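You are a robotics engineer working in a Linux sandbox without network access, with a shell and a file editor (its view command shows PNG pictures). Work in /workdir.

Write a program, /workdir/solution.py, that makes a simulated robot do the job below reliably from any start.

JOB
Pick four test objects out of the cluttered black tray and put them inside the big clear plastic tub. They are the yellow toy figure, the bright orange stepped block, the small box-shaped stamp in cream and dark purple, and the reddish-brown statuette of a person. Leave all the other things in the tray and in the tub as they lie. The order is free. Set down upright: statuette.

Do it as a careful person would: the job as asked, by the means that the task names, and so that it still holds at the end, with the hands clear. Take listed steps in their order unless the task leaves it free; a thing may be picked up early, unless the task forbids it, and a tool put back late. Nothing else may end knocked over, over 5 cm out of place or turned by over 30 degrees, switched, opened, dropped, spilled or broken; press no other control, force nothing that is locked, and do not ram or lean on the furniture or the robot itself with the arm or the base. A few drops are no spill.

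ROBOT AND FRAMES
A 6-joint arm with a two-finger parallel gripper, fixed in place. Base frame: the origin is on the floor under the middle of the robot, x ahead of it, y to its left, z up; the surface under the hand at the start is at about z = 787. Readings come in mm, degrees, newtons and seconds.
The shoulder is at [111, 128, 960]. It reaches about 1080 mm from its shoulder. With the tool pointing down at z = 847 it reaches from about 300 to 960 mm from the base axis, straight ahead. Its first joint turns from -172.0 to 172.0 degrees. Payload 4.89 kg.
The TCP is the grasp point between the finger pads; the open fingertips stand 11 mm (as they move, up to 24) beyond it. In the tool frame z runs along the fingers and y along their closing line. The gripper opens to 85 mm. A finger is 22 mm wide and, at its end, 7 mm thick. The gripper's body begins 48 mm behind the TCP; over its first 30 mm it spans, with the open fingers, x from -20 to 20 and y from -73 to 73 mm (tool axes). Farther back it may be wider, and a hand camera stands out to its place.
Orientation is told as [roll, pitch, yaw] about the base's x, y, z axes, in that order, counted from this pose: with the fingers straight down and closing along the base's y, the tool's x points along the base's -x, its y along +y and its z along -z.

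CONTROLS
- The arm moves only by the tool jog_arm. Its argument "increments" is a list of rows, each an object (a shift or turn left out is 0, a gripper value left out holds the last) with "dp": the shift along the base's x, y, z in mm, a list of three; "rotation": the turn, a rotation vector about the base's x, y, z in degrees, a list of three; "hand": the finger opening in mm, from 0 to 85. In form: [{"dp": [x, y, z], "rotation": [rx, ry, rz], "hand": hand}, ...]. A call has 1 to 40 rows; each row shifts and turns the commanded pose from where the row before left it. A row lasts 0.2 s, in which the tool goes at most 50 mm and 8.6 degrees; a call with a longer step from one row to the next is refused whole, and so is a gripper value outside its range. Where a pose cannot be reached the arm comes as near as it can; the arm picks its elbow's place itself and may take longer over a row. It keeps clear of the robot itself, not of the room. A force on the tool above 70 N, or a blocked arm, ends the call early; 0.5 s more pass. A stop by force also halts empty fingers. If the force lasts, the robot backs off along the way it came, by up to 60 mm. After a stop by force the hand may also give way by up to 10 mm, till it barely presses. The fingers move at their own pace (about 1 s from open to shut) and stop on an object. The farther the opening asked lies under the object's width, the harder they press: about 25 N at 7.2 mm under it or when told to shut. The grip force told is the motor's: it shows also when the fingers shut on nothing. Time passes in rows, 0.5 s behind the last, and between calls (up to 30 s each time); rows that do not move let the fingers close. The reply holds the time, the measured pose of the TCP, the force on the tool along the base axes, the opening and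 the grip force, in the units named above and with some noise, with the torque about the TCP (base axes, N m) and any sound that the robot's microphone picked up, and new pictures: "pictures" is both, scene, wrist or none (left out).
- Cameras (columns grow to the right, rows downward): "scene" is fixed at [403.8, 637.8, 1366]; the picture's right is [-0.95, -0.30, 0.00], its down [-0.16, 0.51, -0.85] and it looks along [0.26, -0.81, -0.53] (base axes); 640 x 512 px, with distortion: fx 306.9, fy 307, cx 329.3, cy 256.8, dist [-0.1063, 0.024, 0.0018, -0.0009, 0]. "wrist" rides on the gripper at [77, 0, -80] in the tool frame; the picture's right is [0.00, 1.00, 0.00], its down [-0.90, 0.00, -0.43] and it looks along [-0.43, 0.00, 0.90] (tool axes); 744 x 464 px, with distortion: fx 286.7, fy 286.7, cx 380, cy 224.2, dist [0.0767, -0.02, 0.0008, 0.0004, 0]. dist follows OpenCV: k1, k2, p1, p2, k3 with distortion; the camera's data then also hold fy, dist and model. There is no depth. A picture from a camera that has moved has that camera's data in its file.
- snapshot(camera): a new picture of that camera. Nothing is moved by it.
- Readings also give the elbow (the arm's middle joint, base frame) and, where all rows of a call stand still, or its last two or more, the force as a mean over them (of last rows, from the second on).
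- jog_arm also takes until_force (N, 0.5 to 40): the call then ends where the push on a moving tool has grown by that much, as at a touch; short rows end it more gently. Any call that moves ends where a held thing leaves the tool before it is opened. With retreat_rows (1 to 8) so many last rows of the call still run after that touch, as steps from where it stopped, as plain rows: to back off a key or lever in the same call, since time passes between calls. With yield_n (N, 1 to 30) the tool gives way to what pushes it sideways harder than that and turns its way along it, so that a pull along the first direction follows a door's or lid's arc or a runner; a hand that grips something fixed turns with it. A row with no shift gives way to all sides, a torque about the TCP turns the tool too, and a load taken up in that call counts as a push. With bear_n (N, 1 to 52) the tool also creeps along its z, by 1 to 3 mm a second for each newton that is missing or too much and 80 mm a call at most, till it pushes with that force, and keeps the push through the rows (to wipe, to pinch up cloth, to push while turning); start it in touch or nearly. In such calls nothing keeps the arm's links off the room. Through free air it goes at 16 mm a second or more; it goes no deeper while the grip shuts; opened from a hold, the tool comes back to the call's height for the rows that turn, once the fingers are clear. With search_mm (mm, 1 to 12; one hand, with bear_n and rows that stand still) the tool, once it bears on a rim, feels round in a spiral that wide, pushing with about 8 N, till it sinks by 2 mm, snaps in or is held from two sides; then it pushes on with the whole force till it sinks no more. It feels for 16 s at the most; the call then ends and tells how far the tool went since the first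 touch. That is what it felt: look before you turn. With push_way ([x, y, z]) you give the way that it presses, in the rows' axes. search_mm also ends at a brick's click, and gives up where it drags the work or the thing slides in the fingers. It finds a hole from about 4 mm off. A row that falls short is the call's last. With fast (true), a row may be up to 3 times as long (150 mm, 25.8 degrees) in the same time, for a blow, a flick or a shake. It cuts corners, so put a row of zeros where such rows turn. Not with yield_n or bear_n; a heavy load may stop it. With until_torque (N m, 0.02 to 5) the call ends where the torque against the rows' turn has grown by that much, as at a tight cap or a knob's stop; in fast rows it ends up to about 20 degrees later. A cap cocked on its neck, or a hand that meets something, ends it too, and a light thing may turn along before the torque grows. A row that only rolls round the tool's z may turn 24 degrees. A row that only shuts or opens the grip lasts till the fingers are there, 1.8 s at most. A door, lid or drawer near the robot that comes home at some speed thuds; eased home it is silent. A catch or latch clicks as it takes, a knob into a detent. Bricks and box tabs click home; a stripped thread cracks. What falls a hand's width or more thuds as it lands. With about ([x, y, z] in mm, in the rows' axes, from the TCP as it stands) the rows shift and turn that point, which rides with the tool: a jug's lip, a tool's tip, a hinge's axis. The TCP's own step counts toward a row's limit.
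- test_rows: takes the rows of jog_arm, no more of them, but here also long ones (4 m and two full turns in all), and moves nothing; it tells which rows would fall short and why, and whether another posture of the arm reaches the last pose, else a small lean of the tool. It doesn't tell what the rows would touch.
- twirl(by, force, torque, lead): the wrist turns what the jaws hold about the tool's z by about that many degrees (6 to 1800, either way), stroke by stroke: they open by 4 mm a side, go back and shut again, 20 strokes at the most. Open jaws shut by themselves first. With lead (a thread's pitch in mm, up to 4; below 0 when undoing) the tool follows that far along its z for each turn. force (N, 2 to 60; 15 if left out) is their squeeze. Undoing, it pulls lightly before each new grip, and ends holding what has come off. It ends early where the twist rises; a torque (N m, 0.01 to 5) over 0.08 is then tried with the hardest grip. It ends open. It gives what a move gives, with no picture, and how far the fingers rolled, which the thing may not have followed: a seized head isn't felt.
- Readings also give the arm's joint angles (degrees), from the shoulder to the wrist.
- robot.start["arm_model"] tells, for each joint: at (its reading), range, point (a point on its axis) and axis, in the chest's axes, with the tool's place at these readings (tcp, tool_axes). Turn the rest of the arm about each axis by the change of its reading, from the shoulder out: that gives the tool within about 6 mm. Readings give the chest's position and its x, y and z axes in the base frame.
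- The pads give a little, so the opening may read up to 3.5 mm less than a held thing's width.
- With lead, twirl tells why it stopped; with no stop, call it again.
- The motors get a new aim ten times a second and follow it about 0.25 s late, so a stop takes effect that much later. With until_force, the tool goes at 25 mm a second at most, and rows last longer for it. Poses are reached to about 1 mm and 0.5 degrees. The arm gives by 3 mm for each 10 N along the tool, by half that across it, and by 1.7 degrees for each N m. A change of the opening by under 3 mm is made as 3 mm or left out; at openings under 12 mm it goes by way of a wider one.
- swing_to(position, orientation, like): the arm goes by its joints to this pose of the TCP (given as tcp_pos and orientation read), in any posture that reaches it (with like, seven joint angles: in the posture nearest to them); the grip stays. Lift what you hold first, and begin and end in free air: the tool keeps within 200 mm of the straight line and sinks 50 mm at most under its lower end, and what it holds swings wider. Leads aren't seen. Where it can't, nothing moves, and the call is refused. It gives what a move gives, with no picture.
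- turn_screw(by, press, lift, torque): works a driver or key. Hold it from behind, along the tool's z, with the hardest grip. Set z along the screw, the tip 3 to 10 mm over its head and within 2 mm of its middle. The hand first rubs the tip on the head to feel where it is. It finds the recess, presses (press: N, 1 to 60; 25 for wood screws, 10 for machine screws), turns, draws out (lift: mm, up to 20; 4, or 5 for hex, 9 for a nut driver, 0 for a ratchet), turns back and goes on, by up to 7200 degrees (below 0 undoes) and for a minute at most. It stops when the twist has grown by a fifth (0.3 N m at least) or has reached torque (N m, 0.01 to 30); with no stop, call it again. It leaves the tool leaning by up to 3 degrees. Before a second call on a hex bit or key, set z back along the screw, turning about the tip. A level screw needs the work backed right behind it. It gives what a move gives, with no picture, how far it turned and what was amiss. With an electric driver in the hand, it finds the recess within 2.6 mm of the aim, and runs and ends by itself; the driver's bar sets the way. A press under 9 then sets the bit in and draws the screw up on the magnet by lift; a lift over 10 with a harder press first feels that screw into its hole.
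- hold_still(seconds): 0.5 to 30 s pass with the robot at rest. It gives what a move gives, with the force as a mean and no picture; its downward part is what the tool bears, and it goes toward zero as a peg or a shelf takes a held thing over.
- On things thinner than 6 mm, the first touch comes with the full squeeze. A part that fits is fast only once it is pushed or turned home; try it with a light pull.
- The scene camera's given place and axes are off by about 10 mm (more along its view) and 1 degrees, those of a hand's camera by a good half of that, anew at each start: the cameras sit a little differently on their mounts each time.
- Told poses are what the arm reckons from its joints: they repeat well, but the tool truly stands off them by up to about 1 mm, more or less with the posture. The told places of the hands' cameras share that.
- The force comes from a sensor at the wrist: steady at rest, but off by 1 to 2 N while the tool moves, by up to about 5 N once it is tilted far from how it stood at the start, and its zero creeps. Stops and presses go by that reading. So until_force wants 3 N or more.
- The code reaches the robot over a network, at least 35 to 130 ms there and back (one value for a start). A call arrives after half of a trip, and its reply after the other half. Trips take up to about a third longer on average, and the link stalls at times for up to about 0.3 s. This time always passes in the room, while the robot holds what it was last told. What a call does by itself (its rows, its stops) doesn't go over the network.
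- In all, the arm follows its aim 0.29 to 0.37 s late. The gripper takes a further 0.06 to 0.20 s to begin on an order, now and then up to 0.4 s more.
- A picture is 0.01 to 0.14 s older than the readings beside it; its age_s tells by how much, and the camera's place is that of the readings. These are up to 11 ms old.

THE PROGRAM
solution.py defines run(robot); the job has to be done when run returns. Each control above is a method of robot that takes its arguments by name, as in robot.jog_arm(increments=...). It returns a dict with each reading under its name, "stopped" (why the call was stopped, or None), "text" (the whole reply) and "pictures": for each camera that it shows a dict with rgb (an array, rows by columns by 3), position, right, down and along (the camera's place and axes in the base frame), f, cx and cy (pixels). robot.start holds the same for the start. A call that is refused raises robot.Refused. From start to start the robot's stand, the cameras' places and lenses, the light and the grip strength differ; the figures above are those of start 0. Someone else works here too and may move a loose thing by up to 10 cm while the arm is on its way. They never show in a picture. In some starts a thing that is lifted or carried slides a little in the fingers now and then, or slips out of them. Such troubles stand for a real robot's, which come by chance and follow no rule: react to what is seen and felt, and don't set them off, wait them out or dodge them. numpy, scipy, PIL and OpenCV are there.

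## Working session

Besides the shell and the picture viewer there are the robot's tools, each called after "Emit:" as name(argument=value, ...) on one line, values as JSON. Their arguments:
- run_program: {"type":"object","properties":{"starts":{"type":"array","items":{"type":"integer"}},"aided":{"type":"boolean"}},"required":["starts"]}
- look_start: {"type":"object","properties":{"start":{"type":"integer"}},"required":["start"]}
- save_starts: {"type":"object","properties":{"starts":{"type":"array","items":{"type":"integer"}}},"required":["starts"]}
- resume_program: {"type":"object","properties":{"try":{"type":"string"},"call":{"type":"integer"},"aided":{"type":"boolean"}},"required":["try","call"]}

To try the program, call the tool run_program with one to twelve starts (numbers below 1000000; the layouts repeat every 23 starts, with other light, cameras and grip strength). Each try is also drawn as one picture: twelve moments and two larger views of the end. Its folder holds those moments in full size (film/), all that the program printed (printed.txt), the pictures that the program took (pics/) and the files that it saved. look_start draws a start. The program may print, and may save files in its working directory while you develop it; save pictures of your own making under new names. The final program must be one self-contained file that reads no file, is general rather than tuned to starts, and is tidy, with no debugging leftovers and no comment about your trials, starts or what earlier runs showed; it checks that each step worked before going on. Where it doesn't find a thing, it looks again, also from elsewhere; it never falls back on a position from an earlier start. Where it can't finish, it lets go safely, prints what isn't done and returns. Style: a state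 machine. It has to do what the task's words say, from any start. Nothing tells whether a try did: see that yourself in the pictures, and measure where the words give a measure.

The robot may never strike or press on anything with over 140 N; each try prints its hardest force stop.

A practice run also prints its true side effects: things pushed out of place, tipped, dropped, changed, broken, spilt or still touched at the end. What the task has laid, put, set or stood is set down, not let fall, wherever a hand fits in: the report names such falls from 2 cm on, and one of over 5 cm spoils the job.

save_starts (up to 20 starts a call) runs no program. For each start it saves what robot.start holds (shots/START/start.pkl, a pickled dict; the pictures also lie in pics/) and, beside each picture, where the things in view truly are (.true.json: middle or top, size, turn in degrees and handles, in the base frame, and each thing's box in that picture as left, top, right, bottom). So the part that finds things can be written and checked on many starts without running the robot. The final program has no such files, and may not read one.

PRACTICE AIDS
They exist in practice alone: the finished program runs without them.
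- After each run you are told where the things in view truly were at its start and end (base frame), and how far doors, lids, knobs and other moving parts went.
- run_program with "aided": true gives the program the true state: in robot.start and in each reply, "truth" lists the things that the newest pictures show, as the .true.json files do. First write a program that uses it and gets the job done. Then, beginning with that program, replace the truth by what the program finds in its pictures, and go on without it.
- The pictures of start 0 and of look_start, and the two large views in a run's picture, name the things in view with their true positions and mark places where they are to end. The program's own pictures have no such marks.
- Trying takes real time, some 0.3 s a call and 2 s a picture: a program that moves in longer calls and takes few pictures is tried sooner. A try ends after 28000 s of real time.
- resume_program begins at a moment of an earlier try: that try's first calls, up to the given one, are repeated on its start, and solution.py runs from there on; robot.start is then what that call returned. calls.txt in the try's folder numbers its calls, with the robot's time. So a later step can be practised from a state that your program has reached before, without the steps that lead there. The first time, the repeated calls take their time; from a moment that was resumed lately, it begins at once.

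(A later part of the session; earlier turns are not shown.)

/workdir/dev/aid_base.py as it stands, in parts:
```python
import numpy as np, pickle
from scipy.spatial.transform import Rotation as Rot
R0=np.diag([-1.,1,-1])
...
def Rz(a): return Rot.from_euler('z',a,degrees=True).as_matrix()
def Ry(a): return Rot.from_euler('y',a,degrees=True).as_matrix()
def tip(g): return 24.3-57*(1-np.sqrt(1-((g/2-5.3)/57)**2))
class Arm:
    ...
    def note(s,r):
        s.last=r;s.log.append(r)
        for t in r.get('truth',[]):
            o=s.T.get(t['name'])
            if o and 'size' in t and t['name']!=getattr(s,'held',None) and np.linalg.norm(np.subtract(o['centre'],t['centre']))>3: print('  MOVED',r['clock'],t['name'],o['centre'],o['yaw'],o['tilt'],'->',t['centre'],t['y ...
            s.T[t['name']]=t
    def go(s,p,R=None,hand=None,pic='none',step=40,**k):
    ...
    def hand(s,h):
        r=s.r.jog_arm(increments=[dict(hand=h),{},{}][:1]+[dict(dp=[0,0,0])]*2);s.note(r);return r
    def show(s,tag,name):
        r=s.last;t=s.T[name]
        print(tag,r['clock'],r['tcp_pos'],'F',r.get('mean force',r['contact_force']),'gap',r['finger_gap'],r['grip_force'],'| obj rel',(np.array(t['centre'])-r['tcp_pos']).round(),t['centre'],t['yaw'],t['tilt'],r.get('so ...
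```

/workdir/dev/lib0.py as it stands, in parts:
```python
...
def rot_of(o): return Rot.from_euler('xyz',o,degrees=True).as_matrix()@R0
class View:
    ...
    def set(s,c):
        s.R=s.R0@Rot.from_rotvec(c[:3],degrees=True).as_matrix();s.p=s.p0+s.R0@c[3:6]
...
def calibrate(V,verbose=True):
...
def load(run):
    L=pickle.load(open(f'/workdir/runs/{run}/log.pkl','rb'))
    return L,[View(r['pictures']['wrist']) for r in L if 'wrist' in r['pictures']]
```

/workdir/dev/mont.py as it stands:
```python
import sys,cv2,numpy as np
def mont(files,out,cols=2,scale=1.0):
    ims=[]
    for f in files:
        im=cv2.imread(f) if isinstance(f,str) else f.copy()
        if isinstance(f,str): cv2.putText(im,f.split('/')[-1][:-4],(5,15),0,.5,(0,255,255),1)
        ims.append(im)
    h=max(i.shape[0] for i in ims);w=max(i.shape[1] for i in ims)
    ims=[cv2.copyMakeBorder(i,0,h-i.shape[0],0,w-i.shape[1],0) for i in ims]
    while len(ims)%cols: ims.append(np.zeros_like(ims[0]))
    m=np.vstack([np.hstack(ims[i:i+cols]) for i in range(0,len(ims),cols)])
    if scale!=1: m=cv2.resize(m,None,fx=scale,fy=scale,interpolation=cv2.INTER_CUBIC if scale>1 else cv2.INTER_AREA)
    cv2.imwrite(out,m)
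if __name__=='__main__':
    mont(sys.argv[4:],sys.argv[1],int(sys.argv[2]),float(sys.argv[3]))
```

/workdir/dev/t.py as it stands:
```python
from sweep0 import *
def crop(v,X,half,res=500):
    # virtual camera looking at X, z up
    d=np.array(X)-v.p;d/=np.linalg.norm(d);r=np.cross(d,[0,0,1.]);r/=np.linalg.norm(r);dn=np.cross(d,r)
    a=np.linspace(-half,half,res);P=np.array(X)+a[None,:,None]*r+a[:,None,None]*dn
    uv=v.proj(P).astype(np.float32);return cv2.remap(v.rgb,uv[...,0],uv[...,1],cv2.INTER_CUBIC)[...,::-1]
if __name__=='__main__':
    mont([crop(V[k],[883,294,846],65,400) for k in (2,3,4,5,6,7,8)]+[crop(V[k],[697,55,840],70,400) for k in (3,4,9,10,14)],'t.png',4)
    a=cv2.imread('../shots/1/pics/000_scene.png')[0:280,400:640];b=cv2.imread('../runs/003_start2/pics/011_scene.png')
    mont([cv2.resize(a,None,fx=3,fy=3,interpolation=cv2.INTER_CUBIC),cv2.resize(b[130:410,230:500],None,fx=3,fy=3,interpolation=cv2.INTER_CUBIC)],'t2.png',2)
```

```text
  stop stopped in row 5: the force on the tool changed by as much as was asked; the commanded pose now lies on the row's line, as far along as the tool got [ 855. -430.  816.] [854.9, -430.1, 837.1] [0.1, 0.6, 0.5]
touch 106.3 [854.9, -430.1, 837.1] F [0.1, 0.6, 0.5] gap 59.9 23.0 | obj rel [ -1.   0. -23.] [854.0, -430.0, 814.0] 75.0 101 
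open 108.0 [854.9, -430.1, 837.1] F [-0.07, 0.58, 0.22] gap 75.9 0.1 | obj rel [ -3.   1. -29.] [852.0, -429.0, 808.0] 75.0 92 
  stop None [ 845. -420.  990.] [844.8, -420.8, 967.3] [-0.2, 0.6, 0.1]
up 110.1 [844.8, -420.8, 967.3] F [-0.2, 0.6, 0.1] gap 75.9 0.0 | obj rel [   7.   -8. -159.] [852.0, -429.0, 808.0] 75.0 92

start 10: the program ran to its end; ended at 127 s after 55 calls; force stops 0; side effects: none; picture: runs/005_start10/film.png
truly, at the start (base frame, mm): toy figure middle [718.0, 86.0, 824.0], turned -93.0 degrees; printed step block middle [697.0, 5.0, 840.0], turned -94.0 degrees; self-inking stamp middle [691.0, -46.0, 821.0], turned 89.0 degrees; printed statuette middle [883.0, 244.0, 846.0], turned -90.0 degrees; teether pack middle [783.0, -334.0, 835.0], turned -68.0 degrees
truly, at the end (base frame, mm): toy figure middle [656.0, -464.0, 811.0], turned 180.0 degrees; printed step block middle [735.0, -485.0, 828.0], turned 178.0 degrees; self-inking stamp middle [807.0, -480.0, 819.0], turned 75.0 degrees; printed statuette middle [876.0, -496.0, 834.0], turned -115.0 degrees; teether pack middle [769.0, -329.0, 833.0], turned -70.0 degrees; project box lid middle [863.0, -341.0, 838.0], turned -70.0 degrees; storage tub middle [868.0, -378.0, 854.0], turned -91.0 degrees; printed ramp middle [829.0, -233.0, 815.0], turned -88.0 degrees; project box middle [862.0, -339.0, 814.0], turned -70.0 degrees; stamp grip middle [820.0, -483.0, 825.0], slid to -0.0 (shut 0.0, open 11.0); pin bracket middle [943.0, -269.0, 816.0], turned -79.0 degrees; pipe connector middle [817.0, -70.0, 828.0], turned -90.0 degrees; wall hook pack middle [820.0, -1.0, 821.0], turned -119.0 degrees; round tape measure middle [771.0, 39.0, 815.0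], turned -91.0 degrees
truly, parts that move: stamp grip slides from 0 (shut) to 11 (open) mm: -0 at the start, -0 to -0 on the way, -0 at the end
ge tub [876.0, -376.0, 854.0] -90.0 0 -> [869.0, -378.0, 854.0] -91.0 0 tcp [665.8, -455.1, 832.6]
  MOVED 90.7 project box lid [870.0, -340.0, 838.0] -69.0 0 -> [864.0, -341.0, 838.0] -70.0 0 tcp [665.8, -455.1, 832.6]
  MOVED 90.7 project box [869.0, -338.0, 814.0] -69.0 0 -> [863.0, -339.0, 814.0] -70.0 0 tcp [665.8, -455.1, 832.6]
  MOVED 90.7 printed ramp [836.0, -233.0, 815.0] -87.0 0 -> [830.0, -233.0, 815.0] -88.0 0 tcp [665.8, -455.1, 832.6]
  MOVED 90.7 pin bracket [950.0, -267.0, 816.0] -78.0 0 -> [943.0, -269.0, 816.0] -79.0 0 tcp [665.8, -455.1, 832.6]
open 90.7 [665.8, -455.1, 832.6] F [1.86, 0.41, -0.21] gap 83.2 0.2 | obj rel [ -9.  -9. -22.] [657.0, -464.0, 811.0] 179.0 0 
up 92.9 [655.2, -444.7, 990.6] F [0.3, -0.2, -0.4] gap 83.5 0.0 | obj rel [   1.  -19. -180.] [656.0, -464.0, 811.0] 180.0 0 
at 102.9 [691.0, -45.8, 842.4] F [-0.4, 1.4, 3.5] gap 78.8 0.1 | obj rel [  0.  -0. -21.] [691.0, -46.0, 821.0] 89.0 92 
grip 104.9 [691.3, -45.8, 841.5] F [0.01, 0.52, 0.98] gap 59.9 41.0 | obj rel [ -0.   1. -20.] [691.0, -45.0, 821.0] 89.0 92 
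lift 106.3 [690.8, -45.7, 871.1] F [0.3, -0.6, -1.0] gap 59.9 40.3 | obj rel [  0.   1. -21.] [691.0, -45.0, 850.0] 89.0 92 
lift 108.1 [670.7, -46.2, 990.1] F [-0.6, 1.1, 0.1] gap 59.9 41.3 | obj rel [  0.   0. -20.] [671.0, -46.0, 970.0] 89.0 92 
carry 110.1 [759.7, -149.9, 990.4] F [-0.4, -0.4, -0.6] gap 59.9 41.2 | obj rel [  0.   1. -20.] [760.0, -149.0, 970.0] 89.0 92 
carry 113.5 [794.6, -458.6, 990.3] F [0.5, -0.4, -0.8] gap 59.9 41.4 | obj rel [  0.   1. -20.] [795.0, -458.0, 970.0] 75.0 92 
  stop None [ 805. -480.  846.] [805.2, -479.8, 855.0] [-2.2, 2.5, 14.5]
low 115.9 [805.2, -479.8, 855.0] F [-2.2, 2.5, 14.5] gap 59.9 41.9 | obj rel [  2.   1. -20.] [807.0, -479.0, 835.0] 75.0 86 
  MOVED 118.2 printed statuette [872.0, -494.0, 834.0] -116.0 0 -> [876.0, -496.0, 834.0] -115.0 0 tcp [804.3, -479.8, 837.1]
  stop stopped in row 7: the force on the tool changed by as much as was asked; the commanded pose now lies on the row's line, as far along as the tool got [ 805. -480.  816.] [804.3, -479.8, 837.1] [-0.9, 0.0, 2.5]
touch 118.2 [804.3, -479.8, 837.1] F [-0.9, 0.0, 2.5] gap 59.9 41.3 | obj rel [  3.  -0. -17.] [807.0, -480.0, 820.0] 75.0 66 
open 119.8 [804.1, -478.8, 836.3] F [-0.39, 0.26, 0.25] gap 75.6 0.0 | obj rel [  3.  -1. -17.] [807.0, -480.0, 819.0] 75.0 66 
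up 122.1 [794.3, -469.0, 989.1] F [0.3, 0.0, -0.7] gap 75.6 0.0 | obj rel [  13.  -11. -170.] [807.0, -480.0, 819.0] 75.0 66

start 11: the program ran to its end; ended at 126 s after 55 calls; force stops 0; side effects: none; picture: runs/005_start11/film.png
truly, at the start (base frame, mm): toy figure middle [718.0, 135.0, 824.0], turned -93.0 degrees; printed step block middle [697.0, 55.0, 840.0], turned -94.0 degrees; self-inking stamp middle [691.0, 4.0, 821.0], turned 89.0 degrees; printed statuette middle [883.0, 294.0, 846.0], turned -90.0 degrees
truly, at the end (base frame, mm): toy figure middle [662.0, -410.0, 811.0], turned -178.0 degrees; printed step block middle [740.0, -433.0, 828.0], turned 180.0 degrees; self-inking stamp middle [806.0, -429.0, 808.0], turned 75.0 degrees; printed statuette middle [890.0, -443.0, 834.0], turned -111.0 degrees; teether pack middle [773.0, -279.0, 833.0], turned -70.0 degrees; project box lid middle [868.0, -290.0, 838.0], turned -70.0 degrees; storage tub middle [873.0, -327.0, 854.0], turned -90.0 degrees; project box middle [867.0, -288.0, 814.0], turned -70.0 degrees; printed ramp middle [833.0, -183.0, 815.0], turned -87.0 degrees; stamp grip middle [820.0, -433.0, 808.0], slid to -0.0 (shut 0.0, open 11.0); pin bracket middle [947.0, -218.0, 816.0], turned -78.0 degrees; pipe connector middle [817.0, -20.0, 828.0], turned -90.0 degrees; wall hook pack middle [820.0, 49.0, 821.0], turned -119.0 degrees
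truly, parts that move: stamp grip slides from 0 (shut) to 11 (open) mm: -0 at the start, -0 to -0 on the way, -0 at the end
2.4 | obj rel [  2.  -4. -25.] [667.0, -410.0, 813.0] -179.0 5 
  MOVED 91.1 printed step block [744.0, -433.0, 828.0] 180.0 0 -> [740.0, -433.0, 828.0] 180.0 0 tcp [665.0, -406.0, 837.1]
  MOVED 91.1 printed statuette [880.0, -440.0, 834.0] -115.0 0 -> [876.0, -440.0, 834.0] -115.0 0 tcp [665.0, -406.0, 837.1]
  MOVED 91.1 teether pack [776.0, -278.0, 833.0] -69.0 32 -> [773.0, -279.0, 833.0] -70.0 32 tcp [665.0, -406.0, 837.1]
  MOVED 91.1 storage tub [877.0, -326.0, 854.0] -90.0 0 -> [874.0, -327.0, 854.0] -90.0 0 tcp [665.0, -406.0, 837.1]
  MOVED 91.1 pin bracket [950.0, -217.0, 816.0] -78.0 0 -> [947.0, -218.0, 816.0] -78.0 0 tcp [665.0, -406.0, 837.1]
open 91.1 [665.0, -406.0, 837.1] F [1.58, 0.18, -0.54] gap 72.4 0.2 | obj rel [ -3.  -4. -26.] [662.0, -410.0, 811.0] -178.0 0 
up 93.2 [654.5, -396.4, 990.4] F [0.0, -0.2, -0.6] gap 72.8 0.0 | obj rel [   8.  -14. -179.] [662.0, -410.0, 811.0] -178.0 0 
at 103.2 [691.4, 4.0, 841.0] F [0.3, 0.3, 0.2] gap 78.1 0.1 | obj rel [ -0.   0. -20.] [691.0, 4.0, 821.0] 89.0 92 
grip 104.9 [691.2, 4.1, 840.2] F [0.1, 0.0, 0.15] gap 60.1 33.4 | obj rel [ -0.   1. -19.] [691.0, 5.0, 821.0] 89.0 92 
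lift 106.2 [691.2, 4.2, 870.4] F [-0.1, -0.2, -1.0] gap 60.1 33.9 | obj rel [ -0.   1. -19.] [691.0, 5.0, 851.0] 89.0 92 
lift 107.9 [671.4, 4.1, 990.2] F [0.4, 0.2, -1.2] gap 60.1 33.3 | obj rel [ -0.   1. -19.] [671.0, 5.0, 971.0] 89.0 92 
carry 110.2 [760.6, -149.8, 989.6] F [0.1, -0.2, -1.0] gap 60.1 33.1 | obj rel [  0.   1. -20.] [761.0, -149.0, 970.0] 89.0 92 
carry 113.2 [795.0, -409.7, 989.9] F [0.2, -0.2, -1.3] gap 60.1 33.8 | obj rel [  1.   1. -19.] [796.0, -409.0, 971.0] 75.0 92 
  MOVED 115.5 printed statuette [876.0, -440.0, 834.0] -115.0 0 -> [890.0, -443.0, 834.0] -111.0 0 tcp [804.9, -429.5, 845.5]
low 115.5 [804.9, -429.5, 845.5] F [0.1, 0.1, -0.8] gap 60.1 33.3 | obj rel [  1.   0. -20.] [806.0, -429.0, 826.0] 75.0 92 
  stop stopped in row 7: the force on the tool changed by as much as was asked; the commanded pose now lies on the row's line, as far along as the tool got [ 805. -430.  816.] [804.9, -429.6, 827.4] [0.1, 0.1, 0.5]
touch 117.5 [804.9, -429.6, 827.4] F [0.1, 0.1, 0.5] gap 60.1 33.5 | obj rel [  1.   1. -19.] [806.0, -429.0, 808.0] 75.0 92 
open 119.2 [804.9, -429.6, 827.4] F [0.15, 0.03, 0.1] gap 76.8 0.0 | obj rel [  1.   1. -19.] [806.0, -429.0, 808.0] 75.0 92 
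up 121.3 [795.0, -419.6, 989.6] F [0.1, 0.2, -0.7] gap 76.8 0.2 | obj rel [  11.   -9. -182.] [806.0, -429.0, 808.0] 75.0 92

start 12: the program ran to its end; ended at 128 s after 59 calls; force stops 0; side effects: none; picture: runs/005_start12/film.png
truly, at the start (base frame, mm): toy figure middle [718.0, 85.0, 824.0], turned -93.0 degrees; printed step block middle [697.0, 5.0, 840.0], turned -94.0 degrees; self-inking stamp middle [691.0, -46.0, 821.0], turned 89.0 degrees; printed statuette middle [883.0, 244.0, 846.0], turned -90.0 degrees; stamp grip middle [706.0, -47.0, 820.0], slid to -0.0 (shut 0.0, open 11.0); round tape measure middle [768.0, 41.0, 815.0], turned -90.0 degrees; pipe connector middle [817.0, -70.0, 828.0], turned -90.0 degrees; wall hook pack middle [820.0, -1.0, 821.0], turned -119.0 degrees
truly, at the end (base frame, mm): toy figure middle [723.0, 81.0, 824.0], turned -89.0 degrees; printed step block middle [746.0, -484.0, 828.0], turned -180.0 degrees; self-inking stamp middle [703.0, -47.0, 821.0], turned 88.0 degrees; printed statuette middle [883.0, -493.0, 834.0], turned -116.0 degrees; teether pack middle [778.0, -329.0, 833.0], turned -69.0 degrees; project box lid middle [873.0, -340.0, 838.0], turned -69.0 degrees; storage tub middle [880.0, -376.0, 854.0], turned -90.0 degrees; printed ramp middle [838.0, -232.0, 815.0], turned -87.0 degrees; project box middle [872.0, -337.0, 814.0], turned -69.0 degrees; pin bracket middle [952.0, -266.0, 816.0], turned -78.0 degrees; pipe connector middle [818.0, -70.0, 828.0], turned -90.0 degrees; stamp grip middle [717.0, -47.0, 820.0], slid to -0.0 (shut 0.0, open 11.0); wall hook pack middle [820.0, -1.0, 821.0], turned -119.0 degrees; round tape measure middle [774.0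, 37.0, 815.0], turned -93.0 degrees
truly, parts that move: stamp grip slides from 0 (shut) to 11 (open) mm: -0 at the start, -0 to -0 on the way, -0 at the end
1 
  stop stopped in row 2: the held thing left the tool; the commanded pose is now the measured one [713.  85. 860.] [713.7, 84.1, 867.2] [-1.2, 0.3, 18.6]
lift 88.4 [713.7, 84.1, 867.2] F [-1.2, 0.3, 18.6] gap 12.1 7.7 | obj rel [  7.  -1. -43.] [721.0, 83.0, 824.0] -89.0 0 
  stop None [693.  85. 990.] [692.0, 85.0, 983.3] [0.1, -0.1, -0.1]
lift 90.1 [692.0, 85.0, 983.3] F [0.1, -0.1, -0.1] gap 0.0 30.7 | obj rel [  28.   -2. -159.] [720.0, 83.0, 824.0] -88.0 0 
  stop stopped in row 5: the force on the tool changed by as much as was asked; the commanded pose now lies on the row's line, as far along as the tool got [717.  83. 830.] [718.2, 83.6, 845.0] [-1.0, -0.2, 4.8]
at 99.3 [718.2, 83.6, 845.0] F [-1.0, -0.2, 4.8] gap 79.6 1.6 | obj rel [  3.  -2. -21.] [721.0, 82.0, 824.0] -87.0 0 
  MOVED 101.6 round tape measure [770.0, 39.0, 815.0] -90.0 0 -> [774.0, 37.0, 815.0] -93.0 0 tcp [717.4, 83.2, 844.5]
grip 101.6 [717.4, 83.2, 844.5] F [-0.04, -0.24, 2.51] gap 62.8 36.7 | obj rel [  8.  -0. -20.] [725.0, 83.0, 824.0] -89.0 0 
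  stop stopped in row 2: the held thing left the tool; the commanded pose is now the measured one [717.  83. 860.] [718.0, 82.1, 864.6] [0.9, -0.2, 7.1]
lift 103.1 [718.0, 82.1, 864.6] F [0.9, -0.2, 7.1] gap 26.5 3.5 | obj rel [  5.  -0. -41.] [723.0, 82.0, 824.0] -90.0 0 
  stop stopped in row 3: the held thing left the tool; the commanded pose is now the measured one [697.  83. 990.] [710.1, 82.1, 902.0] [0.1, 0.1, 0.4]
lift 104.1 [710.1, 82.1, 902.0] F [0.1, 0.1, 0.4] gap 0.0 27.8 | obj rel [ 13.  -1. -78.] [723.0, 81.0, 824.0] -89.0 0 
at 113.2 [691.1, -45.5, 841.9] F [0.1, 1.6, 3.1] gap 78.4 0.2 | obj rel [ -0.  -0. -21.] [691.0, -46.0, 821.0] 89.0 92 
grip 114.9 [691.0, -45.4, 840.9] F [0.19, 0.24, 0.84] gap 60.1 38.1 | obj rel [  0.  -1. -20.] [691.0, -46.0, 821.0] 89.0 92 
lift 116.2 [691.0, -46.1, 870.8] F [0.4, -0.1, -1.1] gap 60.1 37.9 | obj rel [  0.   0. -20.] [691.0, -46.0, 851.0] 89.0 92 
  stop stopped in row 5: the held thing left the tool; the commanded pose is now the measured one [671. -46. 990.] [672.9, -46.1, 975.0] [0.1, -0.1, -0.2]
lift 117.9 [672.9, -46.1, 975.0] F [0.1, -0.1, -0.2] gap 6.6 1.4 | obj rel [  30.   -1. -154.] [703.0, -47.0, 821.0] 88.0 92 
carry 119.8 [759.7, -150.0, 989.9] F [0.1, 0.1, -0.1] gap 0.0 31.1 | obj rel [ -57.  103. -169.] [703.0, -47.0, 821.0] 88.0 92 
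carry 123.1 [795.0, -459.0, 989.7] F [0.0, -0.4, 0.1] gap 0.0 31.3 | obj rel [ -92.  412. -169.] [703.0, -47.0, 821.0] 88.0 92
```

```bash
cd /workdir; ls runs
```

```text
003_start2
004_start2
005_start0
005_start1
005_start10
005_start11
005_start12
005_start3
005_start4
005_start5
005_start6
005_start7
005_start8
005_start9
```

```bash
cd /workdir; python3 - <<'E'
import re
for s in (1,3,4,7,8,9,12):
    print('== start',s)
    prev=None
    for l in open(f'runs/005_start{s}/printed.txt'):
        m=re.match(r'(\w+) ([\d.]+) (\[.*?\]) F .* gap (\S+) (\S+) \| obj rel \[(.*?)\] (\[.*?\]) (\S+) (\S+)',l)
        if m:
            rel=[float(x) for x in m[6].split()]
            if m[1]=='grip': prev=(rel[2],float(m[4]),m[9]);print(' grip',m[2],'gap',m[4],m[5],end=';')
            elif m[1] in('lift','carry') and prev and (abs(rel[2]-prev[0])>2 or abs(float(m[4])-prev[1])>1.5):
                print(f' {m[1]}@{m[2]} dz {rel[2]:.0f} gap {m[4]} at {m[7]} {m[8]} {m[9]}',end=';');prev=(rel[2],float(m[4]),m[9])
                if float(m[4])<1: prev=None
            elif m[1]=='up':print()
        elif 'MOVED' in l and float(l.split('tcp')[1].strip(' [\n').split(',')[1])>-100: print('\n  ',l.strip().replace('.0',''),end=';')
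        elif 'left the tool' in l: print(' LEFT',end=';')
    print()
E
```

```text
== start 1
 grip 15.9 gap 53.6 31.6; lift@17.3 dz -14 gap 52.8 at [883.0, 245.0, 874.0] -90.0 1;
 grip 45.6 gap 32.8 31.9; carry@53.9 dz -33 gap 33.1 at [735.0, -462.0, 957.0] -179.0 0;

   MOVED 71.8 toy figure [718, 85, 824] -93 0 -> [724, 87, 825] -95 4 tcp [714.8, 85.1, 836.8]; grip 73.8 gap 67.6 31.6; LEFT; carry@79.3 dz -125 gap 17.7 at [722.0, -66.0, 865.0] -122.0 10; carry@82.8 dz -125 gap 0.0 at [722.0, -66.0, 865.0] -122.0 10;
   MOVED 92.1 toy figure [722, -66, 865] -122 10 -> [729, -63, 869] -124 12 tcp [691.3, -45.7, 882.7];
   MOVED 93.6 toy figure [729, -63, 869] -124 12 -> [743, -42, 861] -116 8 tcp [691.6, -44.8, 882.7];
   MOVED 93.6 pipe connector [818, -70, 828] -90 0 -> [829, -71, 828] -90 0 tcp [691.6, -44.8, 882.7]; grip 93.6 gap 32.5 31.1;
   MOVED 94.7 toy figure [743, -42, 861] -116 8 -> [745, -35, 858] -104 0 tcp [693, -45.2, 889.9];
   MOVED 94.7 pipe connector [829, -71, 828] -90 0 -> [836, -71, 828] -91 0 tcp [693, -45.2, 889.9]; lift@94.7 dz -69 gap 13.6 at [690.0, -48.0, 821.0] 88.0 92;
   MOVED 95.8 toy figure [745, -35, 858] -104 0 -> [733, -28, 856] -95 2 tcp [679, -46.2, 920]; LEFT; lift@95.8 dz -99 gap 0.0 at [690.0, -48.0, 821.0] 88.0 92;
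   MOVED 103.5 toy figure [733, -28, 856] -95 2 -> [741, -22, 858] -86 11 tcp [690.4, -47.6, 877.8];
   MOVED 106 toy figure [741, -22, 858] -86 11 -> [748, -31, 857] -97 3 tcp [689.7, -47.5, 878.4]; grip 106.0 gap 33.6 29.9;
   MOVED 108.6 toy figure [748, -31, 857] -97 2 -> [729, -33, 961] -99 4 tcp [669.5, -48.3, 984.2]; lift@108.6 dz -163 gap 32.8 at [692.0, -49.0, 821.0] 85.0 92; carry@110.5 dz -169 gap 32.8 at [692.0, -49.0, 821.0] 85.0 92; LEFT;

== start 3
 grip 16.0 gap 53.8 21.9;
 grip 44.6 gap 32.6 21.8;

   MOVED 72.1 round tape measure [818, 91, 815] -90 0 -> [821, 89, 815] -90 0 tcp [765, 136.3, 842.2]; grip 72.1 gap 65.3 20.4; LEFT;
 grip 100.9 gap 60.2 20.5;

== start 4
 grip 15.6 gap 54.1 19.8;
 grip 47.0 gap 32.8 20.0; carry@55.3 dz -33 gap 32.8 at [734.0, -465.0, 957.0] -180.0 0;

   MOVED 72.4 toy figure [718, 86, 824] -93 0 -> [723, 90, 824] -94 0 tcp [715.2, 85.4, 841.8];
   MOVED 74.2 round tape measure [768, 41, 815] -90 0 -> [771, 39, 815] -90 0 tcp [715.1, 85.9, 842.7]; grip 74.2 gap 65.3 19.7;

   MOVED 100.6 self-inking stamp [691, -46, 821] 89 92 -> [671, 5, 821] 69 92 tcp [691.5, -45.9, 849.3]; grip 102.8 gap 37.6 14.9; LEFT; lift@103.9 dz -48 gap 0.0 at [669.0, -16.0, 821.0] 72.0 92; grip 116.0 gap 60.0 19.7;

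== start 7
 grip 16.5 gap 53.6 34.6; LEFT; lift@19.3 dz -136 gap 8.8 at [876.0, 233.0, 846.0] -92.0 0; carry@23.4 dz -145 gap 0.0 at [876.0, 233.0, 846.0] -92.0 0; grip 41.0 gap 32.8 34.9; lift@42.3 dz -50 gap 33.2 at [700.0, 5.0, 848.0] -94.0 4; carry@49.2 dz -21 gap 32.8 at [735.0, -438.0, 970.0] -180.0 88;Traceback (most recent call last):
  File "<stdin>", line 14, in <module>
ValueError: could not convert string to float: "r['"
```

```bash
cd /workdir; for s in 8 9 12 3; do echo == $s; grep -E "^(grip|lift|carry|low)|left the" runs/005_start$s/printed.txt | sed -E 's/ F \[[^]]*\]//; s/\.0\b//g; s/obj rel//; s/stop stopped in //; s/; the commanded pose.*//; s/  +/ /g' | awk 'NR<=22' | cut -c1-110 | grep -vE "^low" | head -$([ $s = 8 ] && echo 8 || echo 0); done; grep -E "MOVED" runs/005_start{8,12,3}/printed.txt | grep -vE "tcp \[[0-9.]+, -[1-9][0-9][0-9]" | cut -c9-150; grep -E "left the" runs/005_start*/printed.txt | sed -E 's/stop stopped in //; s/: the held.*measured one//' | cut -c9-120
```

```text
== 8
grip 17.9 [882.6, 294.6, 856.4] gap 54.1 27.5 | [ 0. -1. -10.] [883, 294, 846] -90 0 
lift 19.1 [882.3, 294.6, 886] gap 54.1 27.6 | [ 1. -1. -10.] [883, 294, 876] -90 0 
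lift 20.8 [862.1, 294.6, 989.2] gap 54.1 28.1 | [ 1. -1. -10.] [863, 294, 979] -90 0 
carry 25.3 [759.7, -150.1, 989.1] gap 54.1 27.8 | [ 0. 0. -10.] [760, -150, 979] -90 0 
carry 28.4 [870.3, -420.1, 989.8] gap 50.4 24.6 | [ 3. -1. -21.] [873, -421, 969] -116 2 
 row 3: the held thing left the tool
grip 47.2 [703.1, 55, 866.8] gap 32.8 27.9 | [ -6. 0. -27.] [697, 55, 840] -94 0 
lift 48.4 [702.9, 54.5, 896.4] gap 32.8 27.6 | [ -6. 0. -26.] [697, 55, 870] -94 0 
== 9
== 12
== 3
_start8/printed.txt:  MOVED 74.6 toy figure [718.0, 136.0, 824.0] -93.0 0 -> [721.0, 132.0, 824.0] -91.0 0 tcp [715.6, 137.2, 841.8]
_start12/printed.txt:  MOVED 71.3 toy figure [718.0, 85.0, 824.0] -93.0 0 -> [724.0, 86.0, 824.0] -93.0 0 tcp [714.9, 85.3, 837.8]
_start12/printed.txt:  MOVED 85.0 toy figure [716.0, 85.0, 824.0] -89.0 0 -> [719.0, 87.0, 825.0] -87.0 4 tcp [713.4, 85.6, 843.5]
_start12/printed.txt:  MOVED 101.6 round tape measure [770.0, 39.0, 815.0] -90.0 0 -> [774.0, 37.0, 815.0] -93.0 0 tcp [717.4, 83.2, 844.5]
_start3/printed.txt:  MOVED 72.1 round tape measure [818.0, 91.0, 815.0] -90.0 0 -> [821.0, 89.0, 815.0] -90.0 0 tcp [765.0, 136.3, 842.2]
_start1/printed.txt:  row 9 [ 760. -150.  990.] [746.3, -102.0, 989.6] [-0.6, 0.1, 0.0]
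_start1/printed.txt:  row 3 [670. -46. 990.] [679.0, -46.2, 920.0] [-0.2, -0.3, 0.0]
_start1/printed.txt:  row 8 [ 805. -480.  846.] [804.2, -477.1, 859.2] [0.1, 0.2, 0.3]
_start12/printed.txt:  row 3 [715.  85. 860.] [716.3, 85.8, 868.2] [-1.6, -0.1, 23.4]
_start12/printed.txt:  row 3 [695.  85. 990.] [702.8, 85.6, 927.9] [0.3, 0.2, -0.1]
_start12/printed.txt:  row 2 [713.  85. 860.] [713.7, 84.1, 867.2] [-1.2, 0.3, 18.6]
_start12/printed.txt:  row 2 [717.  83. 860.] [718.0, 82.1, 864.6] [0.9, -0.2, 7.1]
_start12/printed.txt:  row 3 [697.  83. 990.] [710.1, 82.1, 902.0] [0.1, 0.1, 0.4]
_start12/printed.txt:  row 5 [671. -46. 990.] [672.9, -46.1, 975.0] [0.1, -0.1, -0.2]
_start3/printed.txt:  row 5 [ 716. -405.  835.] [710.6, -395.4, 907.3] [0.8, 0.3, 0.6]
_start4/printed.txt:  row 3 [691. -46. 871.] [691.0, -46.1, 869.2] [0.3, -0.2, 0.2]
_start7/printed.txt:  row 5 [862. 244. 990.] [863.4, 243.9, 982.0] [-0.1, 0.1, -0.1]
_start8/printed.txt:  row 3 [ 880. -440.  862.] [874.1, -426.2, 947.7] [0.3, 0.0, -0.9]
_start8/printed.txt:  row 6 [ 656. -385.  990.] [705.3, -271.6, 990.1] [-0.3, -0.1, -0.2]
_start8/printed.txt:  row 5 [ 760. -150.  990.] [724.9, -91.1, 990.7] [-0.5, 0.1, 0.2]
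_start9/printed.txt:  row 6 [745. 135. 990.] [744.7, 134.9, 990.5] [-0.2, 0.4, -0.3]
```

```bash
cd /workdir; python3 - <<'E'
s=open('dev/aid_base.py').read()
s=s.replace("import numpy as np, pickle","import numpy as np, pickle, builtins\n_f=open('out.txt','w')\ndef print(*a): builtins.print(*a,file=_f,flush=True)")
s=s.replace("if o and 'size' in t and","if 'centre' not in t: continue\n            if o and 'size' in t and")
s+='''
CAMR=np.array([[0,1,0],[-0.9026,0,-0.4304],[-0.4304,0,0.9026]]).T;CAMP=np.array([77,0,-81.])
def lookat(T,az,el,d,up=0):
    al=Rz(az)@np.array([np.cos(np.radians(el)),0,-np.sin(np.radians(el))]);c=np.array(T)-d*al
    R=Rz(az)@Ry(el-up-64.5)@R0
    return c-R@CAMP,R
def yawpath(a,p,az,R):
    # pass through intermediate yaw so the turn never takes the short way across the stop
    if abs(az-a.az)>120: a.go([a.p[0],a.p[1],max(a.p[2],960)],Rz((az+a.az)/2)@R0)
    a.az=az
'''
open('dev/aid_base.py','w').write(s)
E
cat > dev/aid2.py <<'E'
def run(robot):
    a=Arm(robot);a.az=0
    a.go([740,100,1050],R0,85,'wrist')
    jobs=[('printed statuette',8,48,832,-15,(430,330)),
          ('printed step block',6,33,844,0,(450,110)),
          ('toy figure',-14,64,807,0,(450,-110)),
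          ('self-inking stamp',0,60,822,0,(430,-330))]
    for name,off,w,ztip,pitch,dst in jobs:
        t=a.T[name];c=np.array(t['centre'])
        base={'printed statuette':0,'printed step block':-4,'toy figure':-3,'self-inking stamp':-1}[name]
        R=Rz(base)@Ry(pitch)@R0
        g=c+Rz(base)@[off,0,0];g[2]=ztip;g=g-R[:,2]*tip(w)
        a.go([g[0]-20,g[1],980],R,min(85,w+18));a.go(g-R[:,2]*70,R,pic='wrist')
        a.go(g,R,step=15,until_force=10,pic='wrist');a.show('at',name);a.held=name
        a.hand(0);a.show('grip',name)
        a.go(g+[0,0,30],step=10);a.show('lift',name)
        a.go([g[0]-20,g[1],980],step=25,pic='wrist');a.show('lift',name)
        a.go([dst[0],dst[1],980],Ry(pitch)@R0,step=25);a.go([dst[0],dst[1],g[2]],step=25)
        a.go([dst[0],dst[1],g[2]-25],step=4,until_force=4);a.show('touch',name)
        a.hand(85);a.held=None;a.go([a.p[0],a.p[1],980],step=25);a.show('up',name)
    for name,*_ in jobs:
        T=np.array(a.T[name]['centre'])
        a0=np.degrees(np.arctan2(T[1],T[0]-60))-20
        seq=[(az,33,225,0) for az in (0,45,90,135)]+[(az,62,200,5) for az in (155,100,45,-10,-65,-120,-160)]+[(az,33,225,0) for az in (-140,-90,-45)]+[(0,89,210,22)]
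        for az,el,d,up in seq:
            p,R=lookat(T,az+a0,el,d,up)
            if p[2]<900 or a.p[2]<900:
                a.go([a.p[0],a.p[1],930]);a.go([p[0],p[1],930],R)
            r=a.go(p,R,pic='wrist');r['tag']=name
        a.go([a.p[0],a.p[1],980],R0)
    pickle.dump(a.log,open('log.pkl','wb'))
E
cat dev/aid_base.py dev/aid2.py > solution.py
```

```text
(no output)
```

Emit:
run_program(starts=[2], aided=true)

```text
start 2: the program ran to its end; ended at 254 s after 127 calls; force stops 0; side effects: none; picture: runs/006_start2/film.png
truly, at the start (base frame, mm): toy figure middle [718.0, 136.0, 824.0], turned -93.0 degrees; printed step block middle [697.0, 55.0, 840.0], turned -94.0 degrees; self-inking stamp middle [691.0, 4.0, 821.0], turned 89.0 degrees; printed statuette middle [883.0, 294.0, 846.0], turned -90.0 degrees
truly, at the end (base frame, mm): toy figure middle [467.0, -108.0, 808.0], turned -89.0 degrees; printed step block middle [442.0, 111.0, 831.0], turned -90.0 degrees; self-inking stamp middle [430.0, -328.0, 805.0], turned 90.0 degrees; printed statuette middle [427.0, 330.0, 831.0], turned -90.0 degrees; stamp grip middle [445.0, -328.0, 805.0], slid to -0.0 (shut 0.0, open 11.0); teether pack middle [783.0, -284.0, 835.0], turned -68.0 degrees; storage tub middle [880.0, -326.0, 854.0], turned -90.0 degrees; project box lid middle [872.0, -291.0, 838.0], turned -68.0 degrees
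truly, parts that move: stamp grip slides from 0 (shut) to 11 (open) mm: -0 at the start, -0 to -0 on the way, -0 at the end
```

```bash
cd /workdir; cut -c1-170 $(ls -d runs/* | tail -1)/out.txt | sed -E 's/; the commanded.*got//' | grep -v ^lift
```

```text
at 11.0 [885.2, 294.2, 852.2] F [0.7, -0.22, 1.48] gap 66.4 0.1 | obj rel [-2. -0. -6.] [883.0, 294.0, 846.0] -90.0 0 
grip 12.7 [885.2, 294.1, 852.5] F [0.67, -0.25, 1.59] gap 54.8 24.1 | obj rel [-2.  1. -6.] [883.0, 295.0, 846.0] -90.0 0 
  stop stopped in row 7: the force on the tool changed by as much as was asked [430. 330. 827
touch 23.9 [429.8, 329.8, 836.1] F [0.4, 0.6, 2.8] gap 54.8 25.1 | obj rel [-3.  0. -5.] [427.0, 330.0, 831.0] -90.0 0 
up 27.5 [429.0, 330.4, 980.4] F [0.9, -0.1, 1.5] gap 85.2 0.0 | obj rel [  -2.   -0. -149.] [427.0, 330.0, 831.0] -90.0 0 
at 35.5 [702.3, 55.7, 867.3] F [0.04, 0.55, 0.82] gap 51.2 0.0 | obj rel [ -5.  -1. -27.] [697.0, 55.0, 840.0] -94.0 0 
grip 37.4 [702.4, 55.7, 867.5] F [-0.03, 0.48, 1.03] gap 32.8 24.8 | obj rel [ -5.   1. -28.] [697.0, 57.0, 840.0] -94.0 0 
  stop stopped in row 3: the force on the tool changed by as much as was asked [450. 110. 842
touch 46.2 [449.0, 110.6, 863.8] F [0.2, 0.1, 1.5] gap 32.8 24.6 | obj rel [ -5.   0. -27.] [444.0, 111.0, 837.0] -90.0 0 
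up 50.0 [449.1, 110.2, 980.1] F [0.3, 0.5, 0.3] gap 85.2 0.1 | obj rel [  -7.    1. -149.] [442.0, 111.0, 831.0] -90.0 8 
  stop stopped in row 5: the force on the tool changed by as much as was asked [704. 137. 825
at 57.1 [705.4, 137.1, 836.2] F [0.2, 0.3, 0.0] gap 77.2 0.1 | obj rel [ 15.  -0. -12.] [720.0, 137.0, 824.0] -93.0 0 
grip 59.4 [704.6, 136.6, 836.6] F [0.17, 1.09, 1.04] gap 70.4 24.6 | obj rel [ 16.   0. -13.] [721.0, 137.0, 824.0] -93.0 0 
  stop stopped in row 3: the force on the tool changed by as much as was asked [ 450. -110.  
touch 69.8 [449.7, -109.9, 820.4] F [0.4, -0.2, 1.2] gap 70.4 24.6 | obj rel [ 16.   1. -12.] [466.0, -109.0, 808.0] -90.0 0 
up 73.6 [449.5, -110.2, 980.1] F [-0.1, 0.2, 1.5] gap 85.2 0.1 | obj rel [  18.    2. -172.] [467.0, -108.0, 808.0] -89.0 0 
at 81.0 [691.5, 4.7, 841.9] F [-0.08, 1.06, 3.76] gap 78.4 0.0 | obj rel [ -0.  -1. -21.] [691.0, 4.0, 821.0] 89.0 92 
grip 82.9 [690.4, 4.0, 841.0] F [0.18, 0.27, 1.76] gap 60.0 24.9 | obj rel [  1.   0. -20.] [691.0, 4.0, 821.0] 89.0 92 
  stop stopped in row 6: the force on the tool changed by as much as was asked [ 430. -330.  
touch 94.2 [429.3, -329.1, 825.2] F [0.0, 1.4, 1.3] gap 60.0 25.1 | obj rel [  1.   1. -20.] [430.0, -328.0, 805.0] 90.0 92 
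up 97.9 [429.0, -328.7, 980.1] F [1.0, 0.2, 0.5] gap 84.8 0.1 | obj rel [   1.    1. -175.] [430.0, -328.0, 805.0] 90.0 92 
  MOVED 102.2 square peg [355.0, 706.0, 822.0] -84.0 0 -> [430.0, 702.0, 822.0] -78.0 0 tcp [352.1, 300.0, 923.8]
  MOVED 109.1 square peg [430.0, 702.0, 822.0] -78.0 0 -> [355.0, 706.0, 822.0] -84.0 0 tcp [501.4, 298.5, 923.8]
  MOVED 111.0 square peg [355.0, 706.0, 822.0] -84.0 0 -> [280.0, 710.0, 822.0] -90.0 0 tcp [434.4, 329.6, 937.2]
  MOVED 113.5 square peg [280.0, 710.0, 822.0] -90.0 0 -> [355.0, 706.0, 822.0] -84.0 0 tcp [430.6, 324.1, 936.5]
  MOVED 113.5 square peg [355.0, 706.0, 822.0] -84.0 0 -> [280.0, 710.0, 822.0] -90.0 0 tcp [430.6, 324.1, 936.5]
  MOVED 116.0 square peg [280.0, 710.0, 822.0] -90.0 0 -> [430.0, 702.0, 822.0] -78.0 0 tcp [424.4, 323.6, 936.3]
  MOVED 116.0 square peg [430.0, 702.0, 822.0] -78.0 0 -> [355.0, 706.0, 822.0] -84.0 0 tcp [424.4, 323.6, 936.3]
  MOVED 116.0 square peg [355.0, 706.0, 822.0] -84.0 0 -> [280.0, 710.0, 822.0] -90.0 0 tcp [424.4, 323.6, 936.3]
  MOVED 118.5 square peg [280.0, 710.0, 822.0] -90.0 0 -> [430.0, 702.0, 822.0] -78.0 0 tcp [420.2, 328.4, 936.6]
  stop None [361. 116. 925.] [365.3, 122.4, 925.5] [1.9, 0.2, 2.8]
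  stop None [381.  58. 925.] [365.3, 122.5, 925.6] [1.7, -0.1, 3.0]
  stop None [437.  30. 925.] [365.4, 122.5, 925.7] [1.7, -0.4, 3.0]
  stop None [495.  50. 925.] [365.4, 122.5, 925.7] [1.6, -0.1, 3.1]
  stop None [448. 108. 937.] [366.4, 121.9, 925.5] [1.1, -0.4, 2.6]
  stop None [ 388. -122.  902.] [402.9, -59.3, 903.4] [1.4, -1.7, 3.0]
  stop None [ 421. -174.  902.] [402.9, -59.3, 903.4] [1.3, -1.4, 3.1]
  stop None [ 481. -187.  902.] [402.9, -59.3, 903.4] [1.1, -1.5, 3.0]
  stop None [ 471. -114.  914.] [402.9, -59.3, 903.4] [1.5, -0.7, 2.9]
```

```bash
cd /workdir/dev; cat > t3.py <<'E'
from lib0 import *
from mont import mont
from t import crop
L,V=load('006_start2')
c=np.array([0.155,0.586,-0.836,-3.018,-1.359,2.816])
Ls=[r for r in L if 'wrist' in r['pictures']]
T={t['name']:t for r in L for t in r['truth']}
for r,v in zip(Ls,V): v.tag=r.get('tag');v.gap=r['finger_gap'];v.tcp=np.array(r['tcp_pos']);v.Rt=rot_of(r['orientation'])
W=[v for v in V if v.tag][::2]
print(calibrate(W,False))
for v in V:v.set(c)
pickle.dump((V,T),open('V6.pkl','wb'))
for k,ns in enumerate((('printed statuette','printed step block'),('toy figure','self-inking stamp'))):
    ims=[]
    for n in ns:
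        ims+=[crop(v,T[n]['centre'],{'toy figure':85,'self-inking stamp':55}.get(n,65),330) for v in V if v.tag==n]
    mont(ims,f't{k}.png',6)
E
python3 t3.py
```

```text
[ 0.173  0.539 -0.821 -3.072 -1.255  2.638]
```

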